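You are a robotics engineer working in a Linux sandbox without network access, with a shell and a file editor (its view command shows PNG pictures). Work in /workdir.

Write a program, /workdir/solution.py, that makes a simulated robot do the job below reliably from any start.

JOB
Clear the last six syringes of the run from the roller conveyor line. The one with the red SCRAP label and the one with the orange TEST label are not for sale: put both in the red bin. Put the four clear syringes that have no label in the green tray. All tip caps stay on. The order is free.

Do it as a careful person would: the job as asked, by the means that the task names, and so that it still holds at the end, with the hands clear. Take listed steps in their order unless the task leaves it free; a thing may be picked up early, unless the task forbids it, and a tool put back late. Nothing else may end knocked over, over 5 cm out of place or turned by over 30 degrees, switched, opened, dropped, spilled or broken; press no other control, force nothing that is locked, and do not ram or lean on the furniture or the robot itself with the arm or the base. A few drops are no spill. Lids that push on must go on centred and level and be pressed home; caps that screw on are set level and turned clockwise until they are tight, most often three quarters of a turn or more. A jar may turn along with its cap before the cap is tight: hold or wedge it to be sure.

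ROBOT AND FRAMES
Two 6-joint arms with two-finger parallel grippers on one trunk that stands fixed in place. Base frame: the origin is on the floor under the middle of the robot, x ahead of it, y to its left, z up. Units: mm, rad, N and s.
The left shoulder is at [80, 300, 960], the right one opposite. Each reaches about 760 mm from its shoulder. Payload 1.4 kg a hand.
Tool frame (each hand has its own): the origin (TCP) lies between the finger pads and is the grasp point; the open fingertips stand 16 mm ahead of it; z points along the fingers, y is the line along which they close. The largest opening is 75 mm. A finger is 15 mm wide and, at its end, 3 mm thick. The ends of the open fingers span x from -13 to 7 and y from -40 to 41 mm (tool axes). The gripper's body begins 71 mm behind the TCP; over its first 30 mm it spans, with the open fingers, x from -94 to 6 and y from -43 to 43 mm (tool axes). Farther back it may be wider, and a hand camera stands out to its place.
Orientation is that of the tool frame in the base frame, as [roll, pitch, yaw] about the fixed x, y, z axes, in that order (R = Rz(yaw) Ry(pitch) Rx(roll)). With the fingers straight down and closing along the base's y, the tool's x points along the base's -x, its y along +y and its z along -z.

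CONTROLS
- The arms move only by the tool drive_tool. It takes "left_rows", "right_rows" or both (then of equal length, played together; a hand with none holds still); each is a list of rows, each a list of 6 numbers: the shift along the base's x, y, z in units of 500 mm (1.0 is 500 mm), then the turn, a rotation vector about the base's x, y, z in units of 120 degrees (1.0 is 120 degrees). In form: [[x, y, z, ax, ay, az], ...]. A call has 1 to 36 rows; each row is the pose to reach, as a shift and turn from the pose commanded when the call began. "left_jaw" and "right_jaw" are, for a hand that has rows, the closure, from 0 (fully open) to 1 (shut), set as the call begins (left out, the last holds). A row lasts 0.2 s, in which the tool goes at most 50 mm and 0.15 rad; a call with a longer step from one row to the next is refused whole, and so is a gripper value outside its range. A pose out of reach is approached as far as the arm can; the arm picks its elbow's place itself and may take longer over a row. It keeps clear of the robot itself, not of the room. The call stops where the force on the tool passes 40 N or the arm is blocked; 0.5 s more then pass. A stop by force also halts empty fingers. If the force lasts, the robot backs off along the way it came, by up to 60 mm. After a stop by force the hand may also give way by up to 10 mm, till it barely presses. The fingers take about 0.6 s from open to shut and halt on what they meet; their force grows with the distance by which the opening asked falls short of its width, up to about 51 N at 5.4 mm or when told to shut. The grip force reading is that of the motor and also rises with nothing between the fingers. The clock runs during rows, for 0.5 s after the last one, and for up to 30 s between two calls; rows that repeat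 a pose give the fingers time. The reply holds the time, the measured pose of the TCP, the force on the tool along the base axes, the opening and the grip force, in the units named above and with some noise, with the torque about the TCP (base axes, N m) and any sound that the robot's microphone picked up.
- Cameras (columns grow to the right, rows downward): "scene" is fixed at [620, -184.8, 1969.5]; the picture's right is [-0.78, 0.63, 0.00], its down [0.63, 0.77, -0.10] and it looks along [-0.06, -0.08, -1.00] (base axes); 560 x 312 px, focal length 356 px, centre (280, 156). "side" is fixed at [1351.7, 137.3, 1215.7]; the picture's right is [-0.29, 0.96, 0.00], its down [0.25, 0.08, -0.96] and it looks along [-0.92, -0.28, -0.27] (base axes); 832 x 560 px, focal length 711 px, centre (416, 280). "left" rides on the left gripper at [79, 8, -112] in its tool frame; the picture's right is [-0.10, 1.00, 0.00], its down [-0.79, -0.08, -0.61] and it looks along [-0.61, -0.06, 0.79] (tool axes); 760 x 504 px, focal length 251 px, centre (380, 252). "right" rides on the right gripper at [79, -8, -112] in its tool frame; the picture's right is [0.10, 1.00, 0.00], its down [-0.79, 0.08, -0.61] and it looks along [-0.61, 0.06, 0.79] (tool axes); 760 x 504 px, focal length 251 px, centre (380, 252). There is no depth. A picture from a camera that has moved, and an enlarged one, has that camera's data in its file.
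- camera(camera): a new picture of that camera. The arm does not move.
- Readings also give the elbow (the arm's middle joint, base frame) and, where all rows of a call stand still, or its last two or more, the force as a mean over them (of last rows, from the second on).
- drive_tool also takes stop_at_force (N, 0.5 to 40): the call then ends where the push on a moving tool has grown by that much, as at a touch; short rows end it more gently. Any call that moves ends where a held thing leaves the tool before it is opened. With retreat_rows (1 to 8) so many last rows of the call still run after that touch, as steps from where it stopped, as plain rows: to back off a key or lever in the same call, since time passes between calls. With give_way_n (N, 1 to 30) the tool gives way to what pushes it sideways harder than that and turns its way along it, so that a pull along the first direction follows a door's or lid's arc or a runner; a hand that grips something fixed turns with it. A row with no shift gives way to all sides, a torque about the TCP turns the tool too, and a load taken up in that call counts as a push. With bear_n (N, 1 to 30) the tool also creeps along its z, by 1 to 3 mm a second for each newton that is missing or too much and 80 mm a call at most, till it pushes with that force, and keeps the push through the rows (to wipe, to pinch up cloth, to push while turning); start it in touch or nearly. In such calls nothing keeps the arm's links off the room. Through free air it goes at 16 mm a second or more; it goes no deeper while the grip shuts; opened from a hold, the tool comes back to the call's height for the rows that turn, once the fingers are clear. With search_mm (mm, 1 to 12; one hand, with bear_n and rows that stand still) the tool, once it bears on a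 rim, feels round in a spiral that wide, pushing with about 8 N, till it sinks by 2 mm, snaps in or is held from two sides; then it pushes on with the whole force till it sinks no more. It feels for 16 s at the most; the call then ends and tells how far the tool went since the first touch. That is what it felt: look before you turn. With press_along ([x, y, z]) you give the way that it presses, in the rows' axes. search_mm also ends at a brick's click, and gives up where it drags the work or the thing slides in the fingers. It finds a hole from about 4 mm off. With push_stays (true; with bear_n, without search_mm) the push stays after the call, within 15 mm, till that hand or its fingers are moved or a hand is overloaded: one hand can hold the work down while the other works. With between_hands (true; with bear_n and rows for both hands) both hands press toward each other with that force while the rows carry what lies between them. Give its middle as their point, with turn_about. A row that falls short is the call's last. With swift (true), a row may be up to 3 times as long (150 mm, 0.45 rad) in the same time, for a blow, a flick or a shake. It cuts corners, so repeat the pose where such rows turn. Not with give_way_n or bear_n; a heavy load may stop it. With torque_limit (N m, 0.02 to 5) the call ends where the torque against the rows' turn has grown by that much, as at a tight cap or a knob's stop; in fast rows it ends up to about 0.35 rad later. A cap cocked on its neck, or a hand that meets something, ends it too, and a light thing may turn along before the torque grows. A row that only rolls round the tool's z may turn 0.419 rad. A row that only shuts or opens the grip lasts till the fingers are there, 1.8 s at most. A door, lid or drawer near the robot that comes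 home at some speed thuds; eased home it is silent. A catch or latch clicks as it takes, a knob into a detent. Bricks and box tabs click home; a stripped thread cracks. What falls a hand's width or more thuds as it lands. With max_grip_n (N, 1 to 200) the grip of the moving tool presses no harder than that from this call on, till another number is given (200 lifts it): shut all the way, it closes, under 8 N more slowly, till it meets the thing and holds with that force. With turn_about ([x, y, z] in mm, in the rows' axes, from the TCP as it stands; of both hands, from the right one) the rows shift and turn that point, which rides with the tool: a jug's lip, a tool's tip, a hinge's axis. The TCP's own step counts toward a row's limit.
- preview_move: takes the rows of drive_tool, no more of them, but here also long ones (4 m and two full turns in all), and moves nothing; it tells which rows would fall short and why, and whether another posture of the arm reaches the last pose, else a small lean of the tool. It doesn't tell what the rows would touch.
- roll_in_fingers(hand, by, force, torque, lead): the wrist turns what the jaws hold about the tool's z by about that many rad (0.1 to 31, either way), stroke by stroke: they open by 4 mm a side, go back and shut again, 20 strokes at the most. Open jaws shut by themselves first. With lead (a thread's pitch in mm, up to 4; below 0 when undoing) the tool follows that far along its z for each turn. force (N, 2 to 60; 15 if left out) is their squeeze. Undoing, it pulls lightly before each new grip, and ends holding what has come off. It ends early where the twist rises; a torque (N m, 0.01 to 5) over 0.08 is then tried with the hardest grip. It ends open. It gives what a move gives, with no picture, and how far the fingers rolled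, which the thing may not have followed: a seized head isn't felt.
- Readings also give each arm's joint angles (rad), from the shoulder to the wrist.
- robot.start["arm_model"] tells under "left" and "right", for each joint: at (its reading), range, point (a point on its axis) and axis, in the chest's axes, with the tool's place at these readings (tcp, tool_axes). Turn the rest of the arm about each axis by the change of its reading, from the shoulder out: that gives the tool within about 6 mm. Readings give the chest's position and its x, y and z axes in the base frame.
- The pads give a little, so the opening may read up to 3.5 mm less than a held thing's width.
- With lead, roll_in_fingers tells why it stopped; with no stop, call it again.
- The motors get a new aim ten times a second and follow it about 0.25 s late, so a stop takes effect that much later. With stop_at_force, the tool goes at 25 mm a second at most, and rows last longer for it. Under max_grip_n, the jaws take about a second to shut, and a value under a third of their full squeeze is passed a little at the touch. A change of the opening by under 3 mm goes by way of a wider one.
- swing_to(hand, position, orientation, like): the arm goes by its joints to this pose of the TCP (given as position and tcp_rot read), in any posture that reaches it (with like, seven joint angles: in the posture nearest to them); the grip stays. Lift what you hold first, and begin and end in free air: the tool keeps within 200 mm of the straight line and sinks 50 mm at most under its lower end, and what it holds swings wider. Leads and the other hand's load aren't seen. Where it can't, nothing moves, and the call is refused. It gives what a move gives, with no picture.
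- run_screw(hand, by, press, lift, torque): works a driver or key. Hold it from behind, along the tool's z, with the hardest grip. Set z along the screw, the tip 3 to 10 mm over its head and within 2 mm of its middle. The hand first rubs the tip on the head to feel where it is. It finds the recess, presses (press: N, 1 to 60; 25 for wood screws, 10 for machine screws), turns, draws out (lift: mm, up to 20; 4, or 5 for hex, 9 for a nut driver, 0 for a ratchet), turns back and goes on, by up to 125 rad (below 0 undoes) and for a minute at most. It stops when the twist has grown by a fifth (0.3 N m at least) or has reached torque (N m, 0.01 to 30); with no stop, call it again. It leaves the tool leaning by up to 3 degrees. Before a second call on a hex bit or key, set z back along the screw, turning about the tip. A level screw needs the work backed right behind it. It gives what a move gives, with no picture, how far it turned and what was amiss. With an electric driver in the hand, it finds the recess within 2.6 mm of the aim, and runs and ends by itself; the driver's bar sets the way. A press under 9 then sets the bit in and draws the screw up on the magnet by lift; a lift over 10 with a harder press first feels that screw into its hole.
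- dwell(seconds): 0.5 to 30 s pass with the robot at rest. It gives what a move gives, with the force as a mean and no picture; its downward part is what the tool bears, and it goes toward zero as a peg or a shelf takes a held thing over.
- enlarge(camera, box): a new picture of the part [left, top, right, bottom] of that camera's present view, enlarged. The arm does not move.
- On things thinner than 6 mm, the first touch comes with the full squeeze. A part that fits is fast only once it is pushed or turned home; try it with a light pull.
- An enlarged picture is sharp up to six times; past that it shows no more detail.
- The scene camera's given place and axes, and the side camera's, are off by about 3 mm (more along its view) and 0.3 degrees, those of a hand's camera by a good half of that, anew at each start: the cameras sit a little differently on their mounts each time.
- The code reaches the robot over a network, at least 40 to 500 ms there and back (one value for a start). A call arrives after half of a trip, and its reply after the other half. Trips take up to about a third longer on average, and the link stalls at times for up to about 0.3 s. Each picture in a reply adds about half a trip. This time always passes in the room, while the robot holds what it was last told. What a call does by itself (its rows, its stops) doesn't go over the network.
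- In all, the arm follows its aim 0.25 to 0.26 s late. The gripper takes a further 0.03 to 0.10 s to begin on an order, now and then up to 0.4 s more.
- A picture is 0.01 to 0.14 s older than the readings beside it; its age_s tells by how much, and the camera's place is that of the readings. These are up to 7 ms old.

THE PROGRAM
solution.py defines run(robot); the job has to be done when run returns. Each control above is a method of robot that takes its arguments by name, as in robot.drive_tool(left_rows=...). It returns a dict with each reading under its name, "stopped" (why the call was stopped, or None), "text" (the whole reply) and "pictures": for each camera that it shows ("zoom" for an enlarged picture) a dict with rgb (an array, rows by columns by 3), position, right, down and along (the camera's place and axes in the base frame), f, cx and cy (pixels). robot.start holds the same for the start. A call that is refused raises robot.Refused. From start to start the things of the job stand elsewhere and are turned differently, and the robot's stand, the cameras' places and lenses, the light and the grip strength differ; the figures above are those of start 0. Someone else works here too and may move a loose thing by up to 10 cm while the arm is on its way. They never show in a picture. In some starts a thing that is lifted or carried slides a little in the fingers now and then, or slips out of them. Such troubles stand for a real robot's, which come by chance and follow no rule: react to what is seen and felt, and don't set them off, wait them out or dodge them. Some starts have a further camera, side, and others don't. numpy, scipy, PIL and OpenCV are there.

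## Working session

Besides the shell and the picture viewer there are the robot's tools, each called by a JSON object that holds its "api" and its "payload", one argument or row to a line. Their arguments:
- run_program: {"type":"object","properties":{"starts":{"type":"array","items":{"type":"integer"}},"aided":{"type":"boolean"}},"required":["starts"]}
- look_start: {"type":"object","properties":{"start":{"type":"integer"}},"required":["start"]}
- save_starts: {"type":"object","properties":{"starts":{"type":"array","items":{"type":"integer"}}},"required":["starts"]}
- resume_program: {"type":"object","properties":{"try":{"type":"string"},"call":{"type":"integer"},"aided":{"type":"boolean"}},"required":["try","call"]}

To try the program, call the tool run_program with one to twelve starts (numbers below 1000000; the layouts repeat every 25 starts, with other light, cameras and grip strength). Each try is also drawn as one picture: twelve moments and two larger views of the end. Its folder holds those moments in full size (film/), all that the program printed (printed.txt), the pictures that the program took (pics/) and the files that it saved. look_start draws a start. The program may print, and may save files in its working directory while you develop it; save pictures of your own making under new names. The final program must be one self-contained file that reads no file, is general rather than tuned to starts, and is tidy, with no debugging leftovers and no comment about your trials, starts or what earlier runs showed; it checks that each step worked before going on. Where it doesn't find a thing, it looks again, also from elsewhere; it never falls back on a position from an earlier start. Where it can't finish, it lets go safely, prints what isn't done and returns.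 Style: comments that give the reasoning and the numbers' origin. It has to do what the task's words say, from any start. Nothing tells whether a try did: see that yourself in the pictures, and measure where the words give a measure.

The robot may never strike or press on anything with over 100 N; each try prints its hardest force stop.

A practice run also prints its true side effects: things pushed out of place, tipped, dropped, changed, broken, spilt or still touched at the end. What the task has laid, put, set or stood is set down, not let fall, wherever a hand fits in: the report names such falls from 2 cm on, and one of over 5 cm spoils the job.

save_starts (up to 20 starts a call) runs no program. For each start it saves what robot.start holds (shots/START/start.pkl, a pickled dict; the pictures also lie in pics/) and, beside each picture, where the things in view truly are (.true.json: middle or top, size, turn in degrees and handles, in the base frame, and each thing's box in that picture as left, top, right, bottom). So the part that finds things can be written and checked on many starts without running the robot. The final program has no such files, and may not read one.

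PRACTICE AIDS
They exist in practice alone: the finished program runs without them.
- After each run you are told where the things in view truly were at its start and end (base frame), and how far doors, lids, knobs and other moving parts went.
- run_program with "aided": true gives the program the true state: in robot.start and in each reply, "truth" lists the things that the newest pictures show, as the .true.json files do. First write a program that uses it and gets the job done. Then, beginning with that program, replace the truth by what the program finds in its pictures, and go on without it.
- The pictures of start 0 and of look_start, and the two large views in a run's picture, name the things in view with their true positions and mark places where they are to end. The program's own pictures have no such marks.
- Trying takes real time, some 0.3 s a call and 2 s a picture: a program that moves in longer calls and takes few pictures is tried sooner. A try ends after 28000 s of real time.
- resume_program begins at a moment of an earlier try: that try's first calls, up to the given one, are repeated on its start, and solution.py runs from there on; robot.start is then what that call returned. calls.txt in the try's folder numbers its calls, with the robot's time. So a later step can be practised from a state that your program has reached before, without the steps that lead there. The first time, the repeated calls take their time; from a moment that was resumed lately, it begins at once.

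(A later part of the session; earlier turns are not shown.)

```bash
cd /workdir && cat src/a_geometry.py src/b_arm.py
```

```text
"""Clear the roller conveyor: labelled syringes into the red bin, plain ones into the green tray.

The right arm does all the work, one syringe at a time:
1. With the arm folded away, the scene camera finds the conveyor, both boxes and all six syringes.
   This comes before every syringe and after the last, so it also checks the step before and shows
   whatever has been moved or dropped since.
2. Grasp and release are chosen together, from the arm's reach and the hand's clearance.
3. The arm's readings are off by more than the fingers have room. So at the rollers, and again at
   the box, the hand's real pose is found by fitting their outlines to the hand camera's picture.
4. The syringe is measured in the fingers, lowered as far as the hand fits into the box, and let go.
After anything unexpected the hand backs off and the cell is looked at anew.

Units are mm, rad and N, in the robot's base frame unless another is named.
"""
import itertools
from contextlib import suppress
from dataclasses import dataclass

import cv2
import numpy as np
from scipy.linalg import eigh
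from scipy.spatial.transform import Rotation

DEG = np.pi / 180
UP = np.array([0.0, 0.0, 1.0])

# Sizes of the cell's fixed parts and of the goods (mm), measured in enlarged pictures.
TABLE_Z = 860.0
ROLLER_Z, ROLLER_R, ROLLER_HALF, PITCH = 879.0, 10.5, 47.5, 31.75
VALLEY_Z = 890.3        # axis of a barrel that rests on two rollers
BARREL_R, FLANGE_R, HALF_LENGTH = 9.0, 13.5, 75.0
LABEL = (-38.0, 14.0)   # the coloured stretch of a label, from the syringe's middle
BALANCE = -12.0         # its centre of mass, about the middle of barrel and flange
LYING = 11.0            # a syringe on a flat floor: its middle above that floor
WALL = 2.5              # walls and floors of tray and bin
TRAY_SIZE, BIN_SIZE = (176.0, 142.0, 20.0), (185.0, 125.0, 75.0)
LANE, RIB_HALF, RIB_TOP = 34.0, 50.0, 16.0              # three ribs part the tray into four lanes
GAP_HALF, RAIL_TOP = 55.0, 885.0                        # the rails on both sides of the rollers
RAIL_HALF, LINE_HALF, LINE_TOP = 78.0, 118.0, 890.0     # the covers outside these

PLAIN, LABELLED = 4, 2  # how many syringes of each kind the job names
COUNT = PLAIN + LABELLED
FARTHEST = 800.0        # mm from the arm's foot to a syringe's middle: its reach, with a margin
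GRIP_FORCE = 30.0       # N: firm on a light syringe, yet well short of the full squeeze of 51 N
ROOM = 20.0             # mm beside a barrel's axis that a finger takes up when it has room to spare
SLACK = 20.0            # mm of reach to keep in hand, for the arm's sag and for corrections
TRAVEL_GAP = 20.0       # mm between the travelling hand and anything else: twice the arm's sag


# ---------------------------------------------------------------- poses

def pose(R, p):
    """4 x 4 poses from rotations and places; like most helpers here it takes batches."""
    R, p = np.asarray(R, float), np.asarray(p, float)
    T = np.zeros(np.broadcast_shapes(R.shape[:-2], p.shape[:-1]) + (4, 4))
    T[..., :3, :3], T[..., :3, 3], T[..., 3, 3] = R, p, 1.0
    return T


def turn(vector):
    """Rotation matrices from rotation vectors."""
    vector = np.asarray(vector, float)
    return Rotation.from_rotvec(vector.reshape(-1, 3)).as_matrix().reshape(vector.shape + (3,))


def about(axis, angle):
    return turn(np.multiply.outer(angle, np.eye(3)[axis]))


def turn_of(R):
    return Rotation.from_matrix(R).as_rotvec()


def level(x, y, z, heading):
    return pose(about(2, heading), np.stack(np.broadcast_arrays(x, y, z), -1))


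def heading_of(T):
    return np.arctan2(T[..., 1, 0], T[..., 0, 0])


def shifted(T, shift):
    return pose(T[..., :3, :3], T[..., :3, 3] + shift)


def carry(T, points):
    """Points given in the frame T, in T's parent frame."""
    return points @ np.swapaxes(T[..., :3, :3], -1, -2) + T[..., None, :3, 3]


def place_in(T, point):
    """A point of the parent frame, in the frame T."""
    return (point - T[:3, 3]) @ T[:3, :3]


def unit(v):
    return v / np.linalg.norm(v, axis=-1, keepdims=True)


def wrap(angle):
    return (angle + np.pi) % (2 * np.pi) - np.pi


def ramp(value, zero, one):
    return np.clip((value - zero) / (one - zero), 0, 1)


def grid(*axes):
    """Every combination of the given values, one flat array per axis."""
    return [a.ravel() for a in np.meshgrid(*axes, indexing="ij")]


def polyline(corners, spacing):
    corners = np.asarray(corners, float)
    parts = [np.linspace(a, b, int(np.ceil(np.linalg.norm(b - a) / spacing)) or 1, endpoint=False)
             for a, b in zip(corners, corners[1:])]
    return np.concatenate(parts + [corners[-1:]])


def tool_turn(heading, pitch, roll):
    """Fingers down with the tool's x (the camera's side) at this heading; then rolled about that
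    level line and pitched about the closing line. A negative pitch lowers the camera."""
    return about(2, heading) @ about(0, np.pi + np.asarray(roll)) @ about(1, pitch)


# ---------------------------------------------------------------- reach and clearance

class Reach:
    """Closed-form kinematics of the right arm, from the robot's own arm model.

    The first joint swings an upright plane, the next three pitch within it, and the last two
    axes cross in the wrist point, which is fixed in the tool frame."""

    def __init__(self, start):
        model = start["arm_model"]["right"]
        real = [i for i, axis in enumerate(model["axis"]) if np.any(axis)]
        at, self.limits, point, axis = (np.array(model[key], float)[real]
                                        for key in ("at", "range", "point", "axis"))
        chest = pose(np.array(start["chest axes"]).T, start["chest position"])
        point, axis = carry(chest, point), unit(axis) @ chest[:3, :3].T
        tool = chest @ pose(np.array(model["tool_axes"]).T, model["tcp"])
        wrist = point[5] + axis[5] * ((point[4] - point[5]) @ axis[5])
        self.wrist = place_in(tool, wrist)
        self.foot = point[0]
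        outward = np.cross(axis[1], UP)
        chain = np.array([point[1], point[2], point[3], wrist]) - self.foot
        chain = chain @ outward + 1j * chain[:, 2]      # the arm's plane as complex numbers
        self.shoulder, self.links = chain[0], np.abs(np.diff(chain))
        self.point, self.axis, self.at, self.home = point, axis, at, tool
        self.zero = np.zeros(6)
        self.zero = at - self.joints(tool)[0]

    def moves(self, q):
        """How each link has moved from the start at these joint angles."""
        turns = turn(self.axis * (q - self.at)[:, None])
        steps = pose(turns, self.point - np.einsum("nij,nj->ni", turns, self.point))
        return list(itertools.accumulate(steps, np.matmul))

    def tool(self, q):
        return self.moves(q)[-1] @ self.home

    def solids(self, T):
        """The arm with its tool at T, as convex solids: each link, and last the hand. A radius of
        55 mm covers the links as pictures show them."""
        places = [carry(move, point[None]) for move, point in zip(self.moves(self.joints(T)[0]), self.point)]
        places.append(carry(T, np.array([[-40.0, 0.0, -90.0]])))
        ball = 55 * unit(np.transpose(grid(*[[-1, -0.4, 0.4, 1]] * 3)))
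        return [np.concatenate([a + ball, b + ball]) for a, b in zip(places, places[1:])] + [carry(T, hand_points(75))]

    def joints(self, T):
        """Joint angles (elbow up) for tool poses, and the stretch left in the arm (mm)."""
        x, z = T[..., :3, 0], T[..., :3, 2]
        wrist = T[..., :3, :3] @ self.wrist + T[..., :3, 3] - self.foot
        outward = unit(wrist * [1, 1, 0])
        across = np.cross(UP, outward)
        last = unit(np.sum(z * outward, -1)[..., None] * outward + z[..., 2:] * UP)
        hand = np.sum(last * outward, -1) + 1j * last[..., 2]
        upper, lower, short = self.links
        span = np.sum(wrist * outward, -1) + 1j * wrist[..., 2] - short * hand - self.shoulder
        bend = np.arccos(np.clip((abs(span) ** 2 - upper ** 2 - lower ** 2) / (2 * upper * lower), -1, 1))
        rise = np.angle(span) + np.arctan2(lower * np.sin(bend), upper + lower * np.cos(bend))
        fifth = np.cross(across, last)
        q = np.stack([np.arctan2(outward[..., 1], outward[..., 0]), -rise, bend,
                      rise - bend - np.angle(hand), -np.arcsin(np.clip(np.sum(z * across, -1), -1, 1)),
                      np.arctan2(np.sum(np.cross(fifth, x) * z, -1), np.sum(fifth * x, -1))], -1)
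        middle = self.limits.mean(1)
        return wrap(q + self.zero - middle) + middle, upper + lower - abs(span)

    def slack(self, T, joints=slice(None)):
        """How far poses are from the edge of the workspace, in mm. A joint's spare angle counts
        by a lever of 150 mm, about the distance from the wrist to the fingertips."""
        q, stretch = self.joints(T)
        spare = np.minimum(q - self.limits[:, 0], self.limits[:, 1] - q)[..., joints].min(-1)
        return np.minimum(stretch, 150 * spare)

    def bearing(self, p):
        """Heading from places back to the arm's foot: there the last joint is in mid-range."""
        return np.arctan2(self.foot[1] - p[..., 1], self.foot[0] - p[..., 0])

    def leaned(self, T, slack):
        """The poses, each leaned outward about its TCP just enough to have that much slack."""
        axis = np.cross(UP, unit((self.foot - T[:, :3, 3]) * [1, 1, 0]))
        leans = np.arange(0, 60, 0.25) * DEG
        tries = pose(turn(axis[:, None] * leans[:, None]) @ T[:, None, :3, :3], T[:, None, :3, 3])
        # A lean that gains less than 0.3 mm a degree is not worth making.
        worth = np.minimum(self.slack(tries, [3]), slack) - 0.3 * leans / DEG
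        return tries[np.arange(len(T)), worth.argmax(1)]


# A finger's outline in the tool frame, measured in pictures: for some heights z, its edge on
# the camera's side, its sloping back edge, and its thickness.
FINGER_Z = np.array([-55.0, -44.0, -31.0, -12.0, 16.0])
FINGER_FRONT = np.array([12.0, 11.0, 10.0, 8.4, 6.0])
FINGER_BACK = np.array([-92.0, -67.0, -47.0, -29.0, -6.0])
FINGER_THICK = np.array([19.0, 15.5, 11.0, 5.5, 2.5])
TIP = np.array([0.0, 0.0, 16.0])


def hand_points(opening):
    """Points on the fingers, the gripper's body, the camera and its rod, in the tool frame. The
    sizes are the robot's given ones, with the wrist and the camera's housing from pictures."""
    points = []
    for z in (16, 13, 10, 6, 2, -3, -9, -16, -24, -33, -44, -55):
        front, back, thick = (np.interp(z, FINGER_Z, v) for v in (FINGER_FRONT, FINGER_BACK, FINGER_THICK))
        for side in (-1, 1):
            y = side * (opening / 2 + thick)
            points.append(polyline([[back, y, z], [front, y, z]], 6 if z > 0 else 16))
    for back, front, y, z in ((-94, 8, 45, -66), (-94, 8, 45, -84), (-94, 8, 45, -101),
                              (-77, -11, 35, -125), (-77, -11, 35, -165)):
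        points.append(polyline([[front, -y, z], [front, y, z], [back, y, z], [back, -y, z], [front, -y, z]], 18))
    points.append(polyline([[-14, -5, -109], [72, -8, -109]], 11))
    points.append(np.array([(x, y, z) for y in (-19, -8, 3)
                            for x, z in ((71, -120), (89, -106), (102, -123), (84, -137))]))
    return np.concatenate(points)


def block(T, x, y, half_x, half_y, top):
    """An upright obstacle, placed in the frame T: middle, heading, half sizes and top height."""
    return [*carry(T, np.array([[x, y, 0.0]]))[0, :2], heading_of(T), half_x, half_y, top]


def box_block(T, size):
    return block(T, 0, 0, size[0] / 2, size[1] / 2, TABLE_Z + size[2])


def box_blocks(T, size):
    x, y, top = size[0] / 2, size[1] / 2, TABLE_Z + size[2]
    return ([block(T, 0, 0, x, y, TABLE_Z + WALL)]
            + [block(T, s * (x - WALL / 2), 0, WALL / 2, y, top) for s in (-1, 1)]
            + [block(T, 0, s * (y - WALL / 2), x, WALL / 2, top) for s in (-1, 1)])


def ground_under(points, margin, blocks):
    """For each point, the highest top of the table and of the blocks within `margin` of it."""
    points = points.astype(np.float32)
    ground = np.full(points.shape[:-1], TABLE_Z, np.float32)
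    flat = points[..., :2].reshape(-1, 2)
    low, high = flat.min(0, initial=1e6), flat.max(0, initial=-1e6)
    for x, y, heading, half_x, half_y, top in np.float32(blocks):
        if np.any(np.maximum(low - (x, y), (x, y) - high) > half_x + half_y + 2 * np.max(margin)):
            continue
        dx, dy, c, s = points[..., 0] - x, points[..., 1] - y, np.cos(heading), np.sin(heading)
        over = (abs(c * dx + s * dy) < half_x + margin) & (abs(c * dy - s * dx) < half_y + margin)
        ground[over] = np.maximum(ground[over], top)
    return ground


def lift_needed(points, margin, blocks):
    """How far each set of points must rise to stay `margin` clear of all blocks and the table.
    Blocks reach down to the floor, so a pose that is clear can also be left straight upward."""
    return (ground_under(points, margin, blocks) + margin - points[..., 2]).max(-1)
```

```bash
cd /workdir && cat src/c_vision.py
```

```text
# ---------------------------------------------------------------- pictures

LIGHT, BLUE, GREEN, RED = range(4)      # the channels of View.features
ANY = 4                                 # stands for a change of either sign in any of them


class View:
    """A picture with its camera."""

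    def __init__(self, picture):
        axes = np.column_stack([picture[key] for key in ("right", "down", "along")])
        self.camera = pose(Rotation.from_matrix(axes).as_matrix(), picture["position"])
        self.f = picture["f"]
        self.centre = np.array([picture["cx"], picture["cy"]]) - 0.5    # arrays index pixel middles
        self.rgb = picture["rgb"]
        self.size = np.array(self.rgb.shape[1::-1])
        self.hidden = np.zeros(self.rgb.shape[:2], bool)    # where the ground is known to be covered
        # Logarithms turn contrasts into differences that do not depend on the exposure; the
        # offset keeps the grain of black parts small. Barrels and both labels are light in the
        # red channel, where the rollers are dark.
        r, g, b = cv2.split(np.log(cv2.GaussianBlur(np.float32(self.rgb), (0, 0), 0.7) + 25))
        self.features = cv2.merge([r, b, np.minimum(g - r, g - b), r - np.maximum(g, b)])

    @property
    def eye(self):
        return self.camera[:3, 3]

    def depth(self, points):
        return (points - self.eye) @ self.camera[:3, 2]

    def pixels(self, points):
        local = (points - self.eye) @ self.camera[:3, :3]
        return self.centre + self.f * local[..., :2] / np.maximum(local[..., 2:], 1.0)

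    def shows(self, points, border=0):
        px = self.pixels(points)
        return (self.depth(points) > 15) & np.all((px >= border) & (px <= self.size - 1 - border), -1)


def sample(image, px):
    px = np.float32(px)
    return cv2.remap(image, px[..., 0], px[..., 1], cv2.INTER_LINEAR, borderMode=cv2.BORDER_REPLICATE)


@dataclass
class Edges:
    """Points at which a model expects an edge, with the edge's normal in the picture. A step has
    `gain` x `channel` higher on the inner side; a ridge is a thin light line of that half width.
    Gains are about one over the edge's usual contrast, so that all kinds of edge count alike."""
    points: np.ndarray
    normals: np.ndarray
    channel: np.ndarray
    gain: np.ndarray
    ridge: np.ndarray

    @staticmethod
    def along(view, corners, spacing, channel, gain, ridge=0.0):
        """Edges along a line that runs clockwise round its thing in the picture, `spacing` px apart."""
        fine = polyline(corners, 0.5)
        steps = np.diff(view.pixels(fine), axis=0)
        length = np.linalg.norm(steps, axis=1) * view.shows(fine[1:], 3)
        marks = np.flatnonzero(np.diff(np.cumsum(length) // spacing, prepend=0))
        normals = steps[marks] @ [[0, -1], [1, 0]] / length[marks, None]
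        same = np.ones(len(marks))
        return Edges(fine[marks], normals, np.full(len(marks), channel), gain * same,
                     ridge * view.f / view.depth(fine[marks]))

    @staticmethod
    def joined(parts):
        return Edges(*(np.concatenate(v) for v in zip(*(vars(part).values() for part in parts))))

    def only(self, chosen):
        return Edges(*(v[chosen] for v in vars(self).values()))


def silhouette(view, points):
    """The closed, clockwise line of those points of a convex solid that bound it in the picture."""
    points = points[view.depth(points) > 15]
    if len(points) < 3:
        return points[:0]
    order = cv2.convexHull(np.float32(view.pixels(points)), returnPoints=False).ravel()
    return points[np.append(order, order[0])]


def painted(view, things):
    """A picture of which thing (1, 2, ...; each a list of convex solids) covers each pixel."""
    image = np.zeros(view.size[::-1], np.uint8)
    for number, solids in enumerate(things, 1):
        for solid in solids:
            line = silhouette(view, solid)
            if len(line):
                cv2.fillConvexPoly(image, np.int32(np.round(view.pixels(line) * 4)), number, shift=2)
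    return image


def look_up(image, px):
    px = np.clip(np.round(px).astype(int), 0, np.array(image.shape[1::-1]) - 1)
    return image[px[..., 1], px[..., 0]]


def covered(view, solids):
    """The pixels that these solids may cover, with a border of 3 px."""
    return cv2.dilate(painted(view, [solids]), np.ones((7, 7))) > 0


def uncovered(view, solids):
    """A filter that drops the edges which these solids may cover."""
    hidden = covered(view, solids)
    return lambda edges: edges and edges.only(~look_up(hidden, view.pixels(edges.points)))


def outlines(view, things, spacing=6):
    """The visible outlines of things, each given as (convex solids, channel, gain)."""
    things = sorted(things, key=lambda thing: -np.linalg.norm(thing[0][0].mean(0) - view.eye))
    owner = painted(view, [thing[0] for thing in things])
    parts = []
    for number, (solids, channel, gain) in enumerate(things, 1):
        for solid in solids:
            line = silhouette(view, solid)
            if len(line):
                edges = Edges.along(view, line, spacing, channel, gain)
                px, out = view.pixels(edges.points), 2.5 * edges.normals
                parts.append(edges.only((look_up(owner, px - out) == number) & (look_up(owner, px + out) < number)))
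    return Edges.joined(parts) if parts else None


def revolved(T, profile):
    """A convex solid of revolution about T's x axis, from (x, radius) pairs."""
    angles = np.arange(24) * 15 * DEG
    return carry(T, np.array([(x, r * np.cos(a), r * np.sin(a)) for x, r in profile for a in angles]))


# Profiles from enlarged pictures, with x toward the cap: the barrel with its shoulder, the tip cap,
# and the flange with the plunger's disc.
SYRINGE_PARTS = (((-66, BARREL_R), (30, BARREL_R), (34.5, 7.5), (37.5, 4.5)),
                 ((37.5, 4.2), (72, 3.1), (HALF_LENGTH, 1.8)),
                 ((-HALF_LENGTH, 12), (-68, FLANGE_R), (-65.5, FLANGE_R)))


def syringe_solids(T):
    return [revolved(T, part) for part in SYRINGE_PARTS]


def rollers(line, first, last):
    """These rollers, as things for `outlines`: blue, with black gaps between them."""
    profile = ((-ROLLER_HALF, 9), (1.5 - ROLLER_HALF, ROLLER_R), (ROLLER_HALF - 1.5, ROLLER_R), (ROLLER_HALF, 9))
    return [([revolved(line @ level(0, k * PITCH, 0, 0), profile)], BLUE, 4.0) for k in range(first, last + 1)]


def hand_solids(T, opening):
    """Both fingers in convex slices, and the gripper's body. In pictures the gap between the
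    fingers is 1.6 mm wider than the opening reads."""
    solids = [np.array(list(itertools.product((-94, 12), (-46, 46), (-58, -100))), float)]
    for side, i in itertools.product((-1, 1), range(len(FINGER_Z) - 1)):
        solids.append(np.array([(x[k], side * (opening / 2 + 0.8 + out * FINGER_THICK[k]), FINGER_Z[k])
                                for k in (i, i + 1) for x in (FINGER_FRONT, FINGER_BACK) for out in (0, 1)]))
    return [carry(T, solid) for solid in solids]


def rounded(size, inset, z):
    """A closed line `inset` mm inside a box's outer wall; the corners have a radius of 8 mm."""
    angles = np.linspace(0, np.pi / 2, 5)
    arcs = [np.c_[sx * (size[0] / 2 - 8) + (8 - inset) * np.cos(angles + k * np.pi / 2),
                  sy * (size[1] / 2 - 8) + (8 - inset) * np.sin(angles + k * np.pi / 2), np.full(5, z)]
            for k, (sx, sy) in enumerate(((1, 1), (-1, 1), (-1, -1), (1, -1)))]
    return np.concatenate(arcs + [arcs[0][:1]])


def box_solid(T, box):
    return carry(T, np.concatenate([polyline(rounded(box.size, 0, z), 12) for z in (0, box.size[2] - 0.5)]))


def box_edges(view, T, box, spacing=6):
    """A box's outline against the table, and the light tops of its rim and of the tray's ribs.
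    The outline's foot is left out, since the steel table mirrors the wall there."""
    line = silhouette(view, box_solid(T, box))
    if not len(line):
        return None
    outline = Edges.along(view, line, spacing / 2, box.channel, 1.4 / box.tint)
    parts = [outline.only(place_in(T, outline.points)[:, 2] > 0.3 * box.size[2])]
    ridges = [rounded(box.size, WALL / 2, box.size[2])]
    if box is TRAY:
        ridges += [np.array([[-RIB_HALF, y, RIB_TOP], [RIB_HALF, y, RIB_TOP]]) for y in (-LANE, 0, LANE)]
    ridges = Edges.joined([Edges.along(view, carry(T, ridge), spacing, LIGHT, 6.0, WALL / 2) for ridge in ridges])
    # Where the rim borders on the table, glare may make it the darker of the two.
    inside = cv2.distanceTransform(painted(view, [[line]]), cv2.DIST_L2, 3)
    return Edges.joined(parts + [ridges.only(look_up(inside, view.pixels(ridges.points)) > ridges.ridge + 3)])


def past_bin(edges, eye, T):
    """Those edges, in or outside the bin at T, whose lines of sight miss its walls by 2 mm."""
    points, eye = place_in(T, edges.points), place_in(T, eye)
    part = np.clip((BIN_SIZE[2] + 2 - points[:, 2]) / np.maximum(eye[2] - points[:, 2], 1), 0, 1)
    below_rim = np.linspace(points, points + part[:, None] * (eye - points), 20, axis=1)
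    outside = (abs(below_rim[..., :2]) - np.array(BIN_SIZE[:2]) / 2).max(-1)
    return edges.only((part == 0) | (outside.min(1) > 2) | (outside.max(1) < -WALL - 2))


def responses(view, edges, reach):
    """How much the picture looks like each edge, 0 to 1, at offsets of -reach to reach px along
    its normal. Values saturate, so that a glint counts no more than a plain clear edge."""
    pad = 8
    offsets = np.arange(-reach - pad, reach + pad + 1)
    px = view.pixels(edges.points)[:, None] + offsets[:, None] * edges.normals[:, None]
    sideways = edges.normals[:, None] @ [[0, 1], [-1, 0]]
    profile = sum(sample(view.features, px + k * sideways) for k in (-1.5, 0, 1.5)) / 3
    if np.any((edges.channel == GREEN) & (edges.gain > 0)):
        # Red is much less green than grey is, so the bin's outline would pass for the tray's.
        # Nothing counts as less green than the table, which lies one tint below the tray.
        green = profile[..., GREEN]
        np.maximum(green, min(np.percentile(green, 90) - TRAY.tint, -0.03), out=green)
    rows, at = np.arange(len(px))[:, None], np.arange(pad, len(offsets) - pad)
    width = np.clip(np.round(edges.ridge + 1.5).astype(int), 2, pad)[:, None]
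    inner, outer = profile[rows, at - width], profile[rows, at + width]
    ridge = profile[rows, at] - (inner + outer) / 2 - abs(inner - outer) / 3
    change = np.where(edges.ridge[:, None, None] > 0, ridge, profile[rows, at - 1] - profile[rows, at + 1])
    # The tray's green is pale, so it counts four times.
    change = np.dstack([change, np.linalg.norm(change * [1, 1, 4, 1], axis=-1)])[rows[:, 0], :, edges.channel]
    return np.tanh(np.maximum(change * edges.gain[:, None], 0))


@dataclass
class Fit:
    move: np.ndarray    # takes the model from where it was expected to where the picture shows it
    support: float      # the share of the model's edges that are then found in place
    weakest: float      # the same share, among the edges that pin down the least certain motion
    doubt: float        # by how many mm the pivot's place is still uncertain


def twists(shifts=(), turns=()):
    """The ways in which a model may be off, as one standard deviation each: shifts in mm and
    rotation vectors in rad."""
    return np.array([[*v, 0, 0, 0] for v in shifts] + [[0, 0, 0, *v] for v in turns], float)


def coarse_step(response, slope, random):
    """The motion that puts the most edges on strong responses, by a random search that narrows
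    as the responses are blurred less. Of two equally good motions, the smaller one wins."""
    rows, reach, count = np.arange(len(slope)), response.shape[1] // 2, slope.shape[1]
    tries = random.normal(size=(3000, count))
    for blur in reach / np.array([7, 10, 14, 20, 28]):
        soft = cv2.GaussianBlur(np.pad(response, ((0, 0), (1, 1))), (int(3 * blur) * 2 + 3, 1), blur)
        soft -= soft.mean(1, keepdims=True)
        soft[:, [0, -1]] = 0
        score = soft[rows, np.clip(np.round(tries @ slope.T).astype(int) + reach + 1, 0, 2 * reach + 2)].mean(1)
        best = tries[np.argsort(-score * np.exp(-np.sum(tries ** 2, 1) / 80))[:30]]
        jitter = np.linalg.cholesky(np.linalg.inv(slope.T @ slope / len(rows) + blur ** 2 * np.eye(count)))
        scattered = np.repeat(best, 40, 0) + 0.5 * blur * random.normal(size=(1200, count)) @ jitter.T
        tries = np.concatenate([best, scattered])
    return tries[0]


def fine_step(response, slope, amounts, step):
    """Robust least squares from `step` on, held toward zero amounts; also which edges are in place."""
    rows, reach = np.arange(len(slope)), response.shape[1] // 2
    offsets = np.arange(-reach, reach + 1)
    for window in (3.0, 2.0, 1.5, 1.5):
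        weight = response ** 3 * np.exp(-0.5 * ((offsets - (slope @ step)[:, None]) / window) ** 2)
        peak = np.clip(weight.argmax(1), 2, 2 * reach - 2)
        near = peak[:, None] + np.arange(-2, 3)
        local = np.take_along_axis(response, near, 1) ** 3 + 1e-9
        found = np.sum(local * offsets[near], 1) / local.sum(1)
        # Neighbouring edges share their errors, so each counts as if it were 2 px uncertain.
        trust = response[rows, peak] * np.exp(-0.5 * ((found - slope @ step) / window) ** 2) / 2.0 ** 2
        step = np.linalg.solve(slope.T @ (trust[:, None] * slope) + np.eye(len(step)),
                               slope.T @ (trust * found) - amounts)
    # In place: with a quarter of its usual contrast or more, and within the picture's blur.
    return step, (response[rows, peak] > 0.25) & (abs(found - slope @ step) < 1.5)


def fit_edges(view, edges_at, freedom, pivot, restarts=0):
    """Move a model until its edges lie on those of the picture.

    edges_at(move) gives the edges of the moved model, and `freedom` the twists (about `pivot`)
    that are allowed. A coarse search over the whole freedom comes first, so that the least squares
    do not settle on a neighbouring roller or rib. A poor fit is begun anew from other poses."""
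    random, ones = np.random.default_rng(0), np.eye(len(freedom))

    def motion(amounts):
        twist = amounts @ freedom
        R = turn(twist[3:])
        return pose(R, pivot + twist[:3] - R @ pivot)

    def fit_from(amounts):
        for is_first in (True, False, False):
            edges = edges_at(motion(amounts))
            if edges is None or len(edges.points) < 20:
                return Fit(np.eye(4), 0.0, 0.0, np.inf)
            # By how many pixels each edge moves along its normal, for each twist.
            moved = np.array([view.pixels(carry(motion(0.01 * one), edges.points)) for one in ones])
            slope = np.sum((moved - view.pixels(edges.points)) * edges.normals, -1).T / 0.01
            # The search covers 2.5 standard deviations for all but the most mobile edges.
            reach = int(np.clip(2.5 * np.percentile(np.linalg.norm(slope, axis=1), 92) + 6, 8, 60))
            response = responses(view, edges, reach if is_first else 8)
            step = coarse_step(response, slope, random) if is_first else np.zeros(len(ones))
            step, in_place = fine_step(response, slope, amounts, step)
            amounts = amounts + step
        # An edge that is missed by the picture's border may lie just outside it.
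        counted = in_place | view.shows(edges.points, 25)
        # A box that has slid lengthwise still matches along its sides; only its ends tell.
        known, knowable = (part.T @ part / 2.0 ** 2 + ones for part in (slope[in_place], slope[counted]))
        doubt = np.sqrt(np.linalg.norm(freedom[:, :3].T @ np.linalg.inv(known) @ freedom[:, :3], 2))
        weakest = eigh(known, knowable, eigvals_only=True).min()
        return Fit(motion(amounts), in_place.sum() / max(counted.sum(), 20), weakest, doubt)

    best = fit_from(np.zeros(len(ones)))
    for spread in np.linspace(1, 3, restarts):
        if best.support > 0.85 and best.weakest > 0.3:
            break
        best = max(best, fit_from(random.normal(0, spread, len(ones))), key=lambda fit: fit.support + fit.weakest / 4)
    return best
```

```bash
cd /workdir && cat src/d_cell.py src/e_survey.py
```

```text
# ---------------------------------------------------------------- what is known of the cell

@dataclass(frozen=True)
class Box:
    name: str
    size: tuple
    channel: int
    tint: float     # how far its colour channel lies above that of the grey table, read off pictures


TRAY = Box("green tray", TRAY_SIZE, GREEN, 0.14)
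BIN = Box("red bin", BIN_SIZE, RED, 0.6)
LINE = Box("conveyor", (2 * LINE_HALF, np.inf, LINE_TOP - TABLE_Z), BLUE, 0.25)


def radius_at(x):
    """A syringe's radius, x mm from its middle toward the cap."""
    return np.select([x < -HALF_LENGTH, x < -65, x < 35, x < HALF_LENGTH], [0, FLANGE_R, BARREL_R, 4], 0)


@dataclass(eq=False)
class Syringe:
    pose: np.ndarray    # at mid-length, x toward the cap
    labelled: bool

    @property
    def box(self):
        return BIN if self.labelled else TRAY

    def coincides(self, other):
        """Whether most of this barrel lies where the other syringe is."""
        barrel = place_in(other.pose, carry(self.pose, np.outer(np.linspace(-65, 35, 11), [1, 0, 0])))
        return np.mean((abs(barrel[:, 0]) < HALF_LENGTH) & (abs(barrel[:, 1]) < 1.5 * BARREL_R)) > 0.5

    def blocks(self):
        """The round flange as a wide and a tall block, the barrel as two in a row, and the cap."""
        z, slope = self.pose[2, 3], self.pose[2, 0]
        parts = ((-70, 5, FLANGE_R, 6), (-70, 5, BARREL_R, FLANGE_R),
                 (-39, 26, BARREL_R, BARREL_R), (12, 26, BARREL_R, BARREL_R), (56, 19, 4, 4))
        return [block(self.pose, x, 0, half, wide, z + slope * x + abs(slope) * half + tall)
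                for x, half, wide, tall in parts]


class Cell:
    """The conveyor's frame (x along a roller toward the table, y along the line), the poses of the
    boxes, and the syringes."""

    def __init__(self, line=None, blocked=()):
        self.line, self.boxes, self.syringes = line, {}, []
        self.blocked = list(blocked)    # places where something unseen stopped a syringe on its way down

    @property
    def complete(self):
        return self.line is not None and len(self.boxes) == 2

    def blocks(self, without=None):
        """All obstacles; as long as the cell is unknown, the bin's height everywhere."""
        if not self.complete:
            return [block(np.eye(4), 0, 0, 2000, 2000, TABLE_Z + BIN_SIZE[2])]
        # The rollers' crowns are left out: the fingertips are meant to touch them.
        found = [block(self.line, side * (LINE_HALF + inner) / 2, 0, (LINE_HALF - inner) / 2, 900, top)
                 for side in (-1, 1) for inner, top in ((GAP_HALF, RAIL_TOP), (RAIL_HALF, LINE_TOP))]
        found.append(block(self.line, 0, 0, LINE_HALF, 900, ROLLER_Z - 4))
        return found + self.box_parts() + [part for s in self.syringes if s is not without for part in s.blocks()]

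    def box_parts(self):
        ribs = [block(self.boxes[TRAY], 0, y, RIB_HALF, WALL / 2, TABLE_Z + RIB_TOP) for y in (-LANE, 0, LANE)]
        return ribs + [wall for box, T in self.boxes.items() for wall in box_blocks(T, box.size)]

    def beyond(self, box, points):
        """How far points lie outside a box's walls, seen from above; negative inside."""
        return (abs(place_in(self.boxes[box], points)[..., :2]) - np.array(box.size[:2]) / 2).max(-1)

    def box_round(self, point):
        return next((box for box in self.boxes if self.beyond(box, point) < 0), None)

    def over_line(self, points):
        return abs(place_in(self.line, points)[..., 0]) < LINE_HALF

    def within_bounds(self, points):
        """Where a syringe can have got to: the conveyor, and the table for its length round the boxes."""
        return self.over_line(points) | (np.minimum(self.beyond(TRAY, points), self.beyond(BIN, points)) < 160)

    def in_valley(self, T):
        return bool(self.over_line(T[:3, 3])) and abs(T[2, 3] - VALLEY_Z) < 0.01

    def crowd(self, spots, radius):
        """How many syringes or blocked places lie within that radius of each spot."""
        places = [s.pose[:3, 3] for s in self.syringes] + self.blocked
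        return sum(np.linalg.norm(spots[:, :2, 3] - place[:2], axis=1) < radius for place in places)

    def walls_beside(self, syringe):
        """How far to the right and left of a barrel's axis something stands higher, up to ROOM."""
        steps = np.arange(0.5, ROOM, 0.5)
        points = carry(syringe.pose, np.multiply.outer([-steps, steps], [0, 1, 0]) + [BALANCE, 0, 0])
        is_wall = ground_under(points, 0, self.blocks(syringe)) > syringe.pose[2, 3] + 1
        return np.where(is_wall, steps, ROOM).min(1)

    def aim_at(self, syringe):
        """A syringe's pose, moved off a rib or wall that it lies against to where it would lie in
        the middle of a lane. A finger that came down beyond the rib would pinch the tray too;
        on this side of it, it rolls the syringe over. Farther than 6.5 mm it would stand on top."""
        right, left = np.maximum((LANE - WALL) / 2 - self.walls_beside(syringe), 0)
        aside = (right - left) / (2 if right and left else 1)
        return syringe.pose @ level(0, np.clip(aside, -6.5, 6.5), 0, 0)

    def landmark_by(self, syringe):
        place = syringe.pose[:3, 3]
        return LINE if self.over_line(place) else min(self.boxes, key=lambda box: self.beyond(box, place))

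    def is_done(self, syringe):
        ends = carry(syringe.pose, np.outer([-HALF_LENGTH, HALF_LENGTH], [1, 0, 0]))
        # An end that rests on the rim, or a barrel across the tray's ribs, lies 5 mm or more over the rim.
        return self.beyond(syringe.box, ends).max() < 3 and ends[:, 2].max() < TABLE_Z + syringe.box.size[2] + 4

    def resting(self, T, eye):
        """The pose of a syringe that is seen from `eye` as if it were at T, on what lies under it."""
        along = np.arange(-68.0, 69.0, 2.0)
        rays = carry(T, np.outer(along, [1, 0, 0])) - eye
        local = np.linalg.inv(self.line) @ shifted(T, (T[:3, 3] - eye) * (VALLEY_Z - T[2, 3]) / (T[2, 3] - eye[2]))
        is_parallel = abs(local[1, 0]) < np.sin(8 * DEG)
        # Only with its cap over the rail does a syringe sink fully between two rollers.
        if is_parallel and local[0, 0] > 0 and -30 < local[0, 3] < 18:
            return self.line @ level(local[0, 3], (np.floor(local[1, 3] / PITCH) + 0.5) * PITCH, VALLEY_Z - ROLLER_Z, 0)
        supports = self.box_parts() + [
            block(self.line, 0, 0, ROLLER_HALF, 900, VALLEY_Z - BARREL_R if is_parallel else ROLLER_Z + ROLLER_R),
            block(self.line, (LINE_HALF + GAP_HALF) / 2, 0, (LINE_HALF - GAP_HALF) / 2, 900, RAIL_TOP - 2)]
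        heights, slopes = TABLE_Z + LYING, np.linspace(-0.6, 0.6, 121)
        for _ in range(4):
            axis = eye + rays * ((heights - eye[2]) / rays[:, 2])[:, None]
            # It takes the slope that lets its centre of mass sink lowest.
            rise = np.outer(slopes, along - BALANCE)
            sunk = (ground_under(axis, 0, supports) + radius_at(along) - rise).max(1)
            heights = sunk.min() + rise[sunk.argmin()]
        return pose(about(2, heading_of(T)) @ about(1, -np.arctan(slopes[sunk.argmin()])), axis.mean(0))

    def above_covers(self, edges, eye):
        """Those edges on the conveyor that its side covers do not hide from the eye."""
        points, eye = place_in(self.line, edges.points), place_in(self.line, eye)
        part = np.clip((GAP_HALF - np.sign(eye[0]) * points[:, 0]) / np.maximum(abs(eye[0] - points[:, 0]), 1), 0, 1)
        return edges.only(points[:, 2] + part * (eye[2] - points[:, 2]) > LINE_TOP - ROLLER_Z)

    def contrast(self, T):
        """The channel and gain by which a syringe at T stands out from its ground."""
        box = self.box_round(T[:3, 3])
        if box:
            return box.channel, -1.2 / box.tint
        return (LIGHT, 4.0) if self.in_valley(T) else (ANY, 3.0)

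    def fit_syringe(self, view, T, mm, visible=lambda edges: edges):
        """Fit the outline of a syringe that is expected within some `mm` of T. In a valley it can
        only slide along the rollers; elsewhere it may also be turned and tilted."""
        if self.in_valley(T):
            freedom = twists([mm * T[:3, 0], min(0.2 * mm, 1.5) * T[:3, 1]])
        else:
            freedom = twists([mm * T[:3, 0], 0.6 * mm * T[:3, 1], 0.3 * mm * UP],
                             [0.6 * mm * DEG * UP, 0.4 * mm * DEG * T[:3, 1]])
        channel, gain = self.contrast(T)

        def edges_at(move):
            edges = outlines(view, [(syringe_solids(move @ T), channel, gain)], 3)
            if edges and not self.in_valley(T):
                # With less than a third of the outline in view, any straight edge would pass for it.
                seen = past_bin(edges, view.eye, self.boxes[BIN])
                edges = seen if 3 * len(seen.points) > len(edges.points) else None
            if edges and channel == RED:
                # A label does not show against the red bin.
                edges = edges.only(np.digitize(place_in(move @ T, edges.points)[:, 0], LABEL) != 1)
            return visible(edges)

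        return fit_edges(view, edges_at, freedom, T[:3, 3])

    def search_syringe(self, view, T, eye, shifts, visible=lambda edges: edges):
        """The support and pose of the best fit from several starts: shifted along the syringe, whose
        straight sides match anywhere, and either way round. A pose in a valley is the likeliest."""
        best = 0, 0, T
        for shift in shifts:
            for flip in (0, np.pi):
                start = self.resting(T @ level(shift, 0, 0, flip), eye)
                fit = self.fit_syringe(view, start, 7, visible)
                merit = fit.support + fit.weakest / 4 + 0.1 * self.in_valley(start)
                if merit > best[0]:
                    best = merit, fit.support, fit.move @ start
            if best[0] > 1.05:      # nearly the whole outline, ends included: no other start beats that
                break
        return best[1:]


# ---------------------------------------------------------------- finding things from above

# The part of the room that the right arm can work in, with a border (lowest and highest x, y).
AREA = np.array([[0.0, -850.0], [1000.0, 350.0]])


def sharpened(robot, picture, points, zoom=3):
    """The scene camera's picture, larger, with enlarged tiles pasted in wherever these points are."""
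    size = np.array(picture["rgb"].shape[1::-1])
    whole = dict(picture, rgb=cv2.resize(picture["rgb"], None, fx=zoom, fy=zoom),
                 **{key: zoom * picture[key] for key in ("f", "cx", "cy")})
    view, tile = View(picture), size // zoom
    for corner in tile * np.unique(np.minimum(view.pixels(points[view.shows(points)]) // tile, zoom - 1), axis=0):
        part = robot.enlarge(camera="scene", box=[int(v) for v in (*corner, *(corner + tile))])["pictures"]["zoom"]
        scale = whole["f"] / part["f"]
        left, top = np.array([whole["cx"] - scale * part["cx"], whole["cy"] - scale * part["cy"]]) - zoom * corner
        warp = np.array([[scale, 0, left + (scale - 1) / 2], [0, scale, top + (scale - 1) / 2]])
        rgb = cv2.warpAffine(part["rgb"], warp, tuple(map(int, zoom * tile)), borderMode=cv2.BORDER_REPLICATE)
        (x0, y0), (x1, y1) = np.int32([zoom * corner, zoom * (corner + tile)])
        # Each tile has an exposure of its own.
        gain = whole["rgb"][y0:y1, x0:x1].mean((0, 1)) / rgb.mean((0, 1))
        whole["rgb"][y0:y1, x0:x1] = np.clip(rgb * gain, 0, 255)
    return View(whole)


class Plan:
    """A level plane of a view, resampled as a map: columns along x, rows along y."""

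    def __init__(self, view, z, cell, area=AREA):
        self.cell = cell
        x, y = np.meshgrid(*(np.arange(low, high, cell) for low, high in area.T))
        self.points = np.stack([x, y, np.full(x.shape, z)], -1)
        self.px, self.seen = view.pixels(self.points), view.shows(self.points)
        self.features = sample(view.features, self.px)

    def matches(self, image, pattern, radius, headings):
        """How well pattern(x, y), a function of a thing's own axes, fits at each heading and place;
        1 is a perfect match."""
        n = int(radius / self.cell)
        x, y = np.meshgrid(*[np.arange(-n, n + 1) * self.cell] * 2)
        image = np.float32(image * self.seen)
        kernels = (np.float32(pattern(c * x + s * y, c * y - s * x))
                   for c, s in zip(np.cos(headings), np.sin(headings)))
        return np.array([cv2.filter2D(image, -1, kernel / kernel[kernel > 0].sum(), borderType=cv2.BORDER_CONSTANT)
                         for kernel in kernels])

    def peak(self, scores, headings):
        at = np.unravel_index(scores.argmax(), scores.shape)
        return scores[at], level(*self.points[at[1:]], headings[at[0]])


def find_box(view, box):
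    """The pose of a box, or None: a patch of its colour and size, with none of that colour round it."""
    plan = Plan(view, TABLE_Z + 0.7 * box.size[2], 4.0)
    colour = plan.features[..., box.channel]
    colour = ramp(colour - np.median(colour[plan.seen]), 0.25 * box.tint, 0.75 * box.tint)
    # Bleached pixels have lost the camera's colour cast, and so may seem greener than the table.
    colour[sample(view.rgb, plan.px)[..., :2].min(-1) > 240] = 0
    # Closing bridges the syringes that may lie in it.
    colour = cv2.morphologyEx(colour, cv2.MORPH_CLOSE, cv2.getStructuringElement(cv2.MORPH_ELLIPSE, (9, 9)))

    def pattern(x, y):
        outside = np.maximum(abs(x) - box.size[0] / 2, abs(y) - box.size[1] / 2)
        return (outside < 0) - 1.0 * ((outside >= 0) & (outside < 24))

    headings = np.arange(0, 180, 5) * DEG
    scores = plan.matches(colour, pattern, 150, headings)
    # The arm may hide part of it, so a little under half of its colour and its edges will do.
    support, found = 0.45, None
    for _ in range(2):
        score, T = plan.peak(scores, headings)
        T[2, 3] = TABLE_Z
        fit = fit_edges(view, lambda move: box_edges(view, move @ T, box, 4),
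                        twists(6 * T[:3, :2].T, [4 * DEG * UP]), T[:3, 3], restarts=6)
        if score > 0.4 and fit.support > support and fit.weakest > 0.15:
            support, found = fit.support, fit.move @ T
        if support > 0.8:
            break
        # The boxes are not far from square, so the patch may have matched best crosswise.
        scores[abs(np.cos(headings - heading_of(T))) > np.cos(45 * DEG)] = 0
    return found


def find_line(view, near):
    """The frame of the conveyor by the point `near` on the table's side, or None. Eleven rollers
    in a row, blue with dark gaps, are matched; nothing else in the room has their pitch."""
    plan = Plan(view, ROLLER_Z + 3, 3.0)
    blueness = plan.features[..., BLUE] - plan.features[..., LIGHT]
    stripes = np.clip(blueness - np.median(blueness[plan.seen]), 0, 0.4)

    def pattern(x, y):
        return np.cos(2 * np.pi * y / PITCH) * (abs(x) < ROLLER_HALF) * (abs(y) < 5.5 * PITCH)

    headings = np.arange(0, 180, 2) * DEG
    score, T = plan.peak(plan.matches(stripes, pattern, 185, headings), headings)
    T[2, 3] = ROLLER_Z
    if place_in(T, near)[0] < 0:
        T = T @ level(0, 0, 0, np.pi)
    # Follow the rollers there in steps, so that the error of the heading cannot add up.
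    goal = round(place_in(T, near)[1] / PITCH)
    for step in (0, goal // 2, goal - goal // 2):
        T = T @ level(0, step * PITCH, 0, 0)
        fit = fit_edges(view, lambda move: outlines(view, rollers(move @ T, -10, 10), 4),
                        twists([9 * T[:3, 0], 5 * T[:3, 1]], [1.5 * DEG * UP]), T[:3, 3])
        T = fit.move @ T
    # Syringes and glints cover many of the rollers' edges, so a third of them will do.
    return T if score > 0.025 and fit.support > 0.3 else None


def standing_out(view, cell, before):
    """For each pixel, from 0 to 1, how far it stands out as a syringe would: light on the rollers,
    colourless in a box, and elsewhere different from an earlier view of the cell (if any). Each
    ramp begins above the grain and shading of that ground and ends at a barrel's contrast."""
    # On the far side the band ends with the rollers, since the rail beyond them is light too.
    band = np.array(list(itertools.product((2 - ROLLER_HALF, GAP_HALF), (-700, 700), [VALLEY_Z - ROLLER_Z])))
    parts = [polyline(carry(cell.line, band[[0, 1, 3, 2]]), 40)]
    for box in (TRAY, BIN):
        # Only what shows within the rim counts; the outer walls may bear a white sticker.
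        solid = box_solid(cell.boxes[box], box)
        parts += [solid, solid[solid[:, 2] > TABLE_Z + box.size[2] / 2]]
    region = painted(view, [[part] for part in parts])
    features, image = view.features, np.zeros(region.shape, np.float32)
    if before is not None:
        # The running median takes out shadows and changes of the exposure.
        change = np.uint8(np.clip(128 + 100 * (features - before.features)[..., :3], 0, 255))
        change = cv2.absdiff(change, cv2.medianBlur(change, 61)).max(-1) / 100
        image = cv2.blur(ramp(change, 0.05, 0.15), (3, 3)) * (region == 0) * ~before.hidden
    light = features[..., LIGHT][region == 1]
    image[region == 1] = ramp(light - np.median(light), 0.2, 0.55) if light.size else 0
    for number, box in ((3, TRAY), (5, BIN)):
        inside = cv2.erode(np.uint8(region == number), np.ones((5, 5))) > 0
        if inside.any():
            colour, light = features[..., box.channel][inside], features[..., LIGHT][inside]
            # Deep shadows are colourless too, but dark.
            image[inside] = (ramp((np.percentile(colour, 60) - colour) / box.tint, 0.4, 0.8)
                             * ramp(light - np.median(light), -0.7, -0.45))
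    return np.float32(image * ~view.hidden)


def spot_syringes(view, cell, before, foot):
    """Scores and rough poses of what looks like a syringe, on a plane between all their heights."""
    plan = Plan(view, 882.0, 2.0)
    image = sample(standing_out(view, cell, before), plan.px)

    def pattern(x, y):
        outside = abs(y) - radius_at(x)
        return np.select([outside < 0, (outside < 7) & (abs(x) < HALF_LENGTH + 6)], [1.0, -0.8], 0)

    allowed = cell.within_bounds(plan.points) & (np.linalg.norm(plan.points - foot, axis=-1) < FARTHEST)
    headings = np.arange(0, 360, 5) * DEG
    scores = plan.matches(image, pattern, 84, headings) * allowed
    for _ in range(2 * COUNT):
        best, T = plan.peak(scores, headings)
        if best < 0.27:
            return
        # Each pixel counts for one syringe only, or a row of flanges would pass for a further one.
        x, y, _ = place_in(T, plan.points).transpose(2, 0, 1)
        weights = pattern(x, y)
        yield min(best, np.sum(weights * image) / np.sum(weights > 0)), T
        image[(abs(x) < HALF_LENGTH + 3) & (abs(y) < radius_at(0.95 * x) + 2)] = 0
        # Matches that lie along this one are the same syringe again; one across it may be another.
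        for score, across in zip(scores, abs(np.sin(headings - heading_of(T)))):
            if across < np.sin(28 * DEG):
                score[(abs(x) < 130) & (abs(y) < 14 + 50 * across)] = 0


def label_share(view, T):
    """The share of the barrel's middle that is red or orange: half as red as the bin, or more."""
    x, y = grid(np.arange(-32, 8, 1.5), [-5, -2.5, 0, 2.5, 5])
    points = carry(T, np.c_[x, y, np.sqrt(BARREL_R ** 2 - y ** 2)])
    return float(np.mean(sample(view.features, view.pixels(points)[None])[0, :, RED] > 0.3))


def is_bare_roller(view, cell, T):
    """Whether the outline of a syringe at T holds only a roller, which is of much the same shape
    but dark. A barrel stands out all along, though the fingers may hide up to half of it."""
    barrel = carry(T, np.outer(np.linspace(-55, 25, 20), [1, 0, 0]))
    barrel = barrel[abs(place_in(cell.line, barrel)[:, 0]) < ROLLER_HALF]
    return len(barrel) > 10 and sample(standing_out(view, cell, None), view.pixels(barrel)[None]).mean() < 0.25


def find_syringes(view, cell, before, foot):
    """The spots at which a syringe's outline is found too, the surest first. Glints on the rollers
    and the edges of the rails pass one of the two tests, but hardly both. A label covers most of
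    the barrel's middle, but its print and a glint take some of that, so a small share counts."""
    found = []
    for score, rough in spot_syringes(view, cell, before, foot):
        if score > 0.25:
            support, T = cell.search_syringe(view, rough, view.eye, [0, -16, 16, -32, 32])
            note("spot", T[:3, 3].round(), round(heading_of(T) / DEG), "%.2f %.2f L%.2f" % (score, support, label_share(view, T)))  # DEV
            T = cell.resting(T, view.eye)
            if cell.box_round(T[:3, 3]):
                # The ground is plain there, but a wall's shadow may swallow one side of the outline.
                is_sure = score * support > 0.2 and support > 0.45
            else:
                is_sure = score * support > 0.25 and (support > 0.6 or cell.in_valley(T))
            if is_sure:
                found.append((score * support, Syringe(T, label_share(view, T) > 0.15)))
    return [syringe for _, syringe in sorted(found, key=lambda entry: -entry[0])]
```

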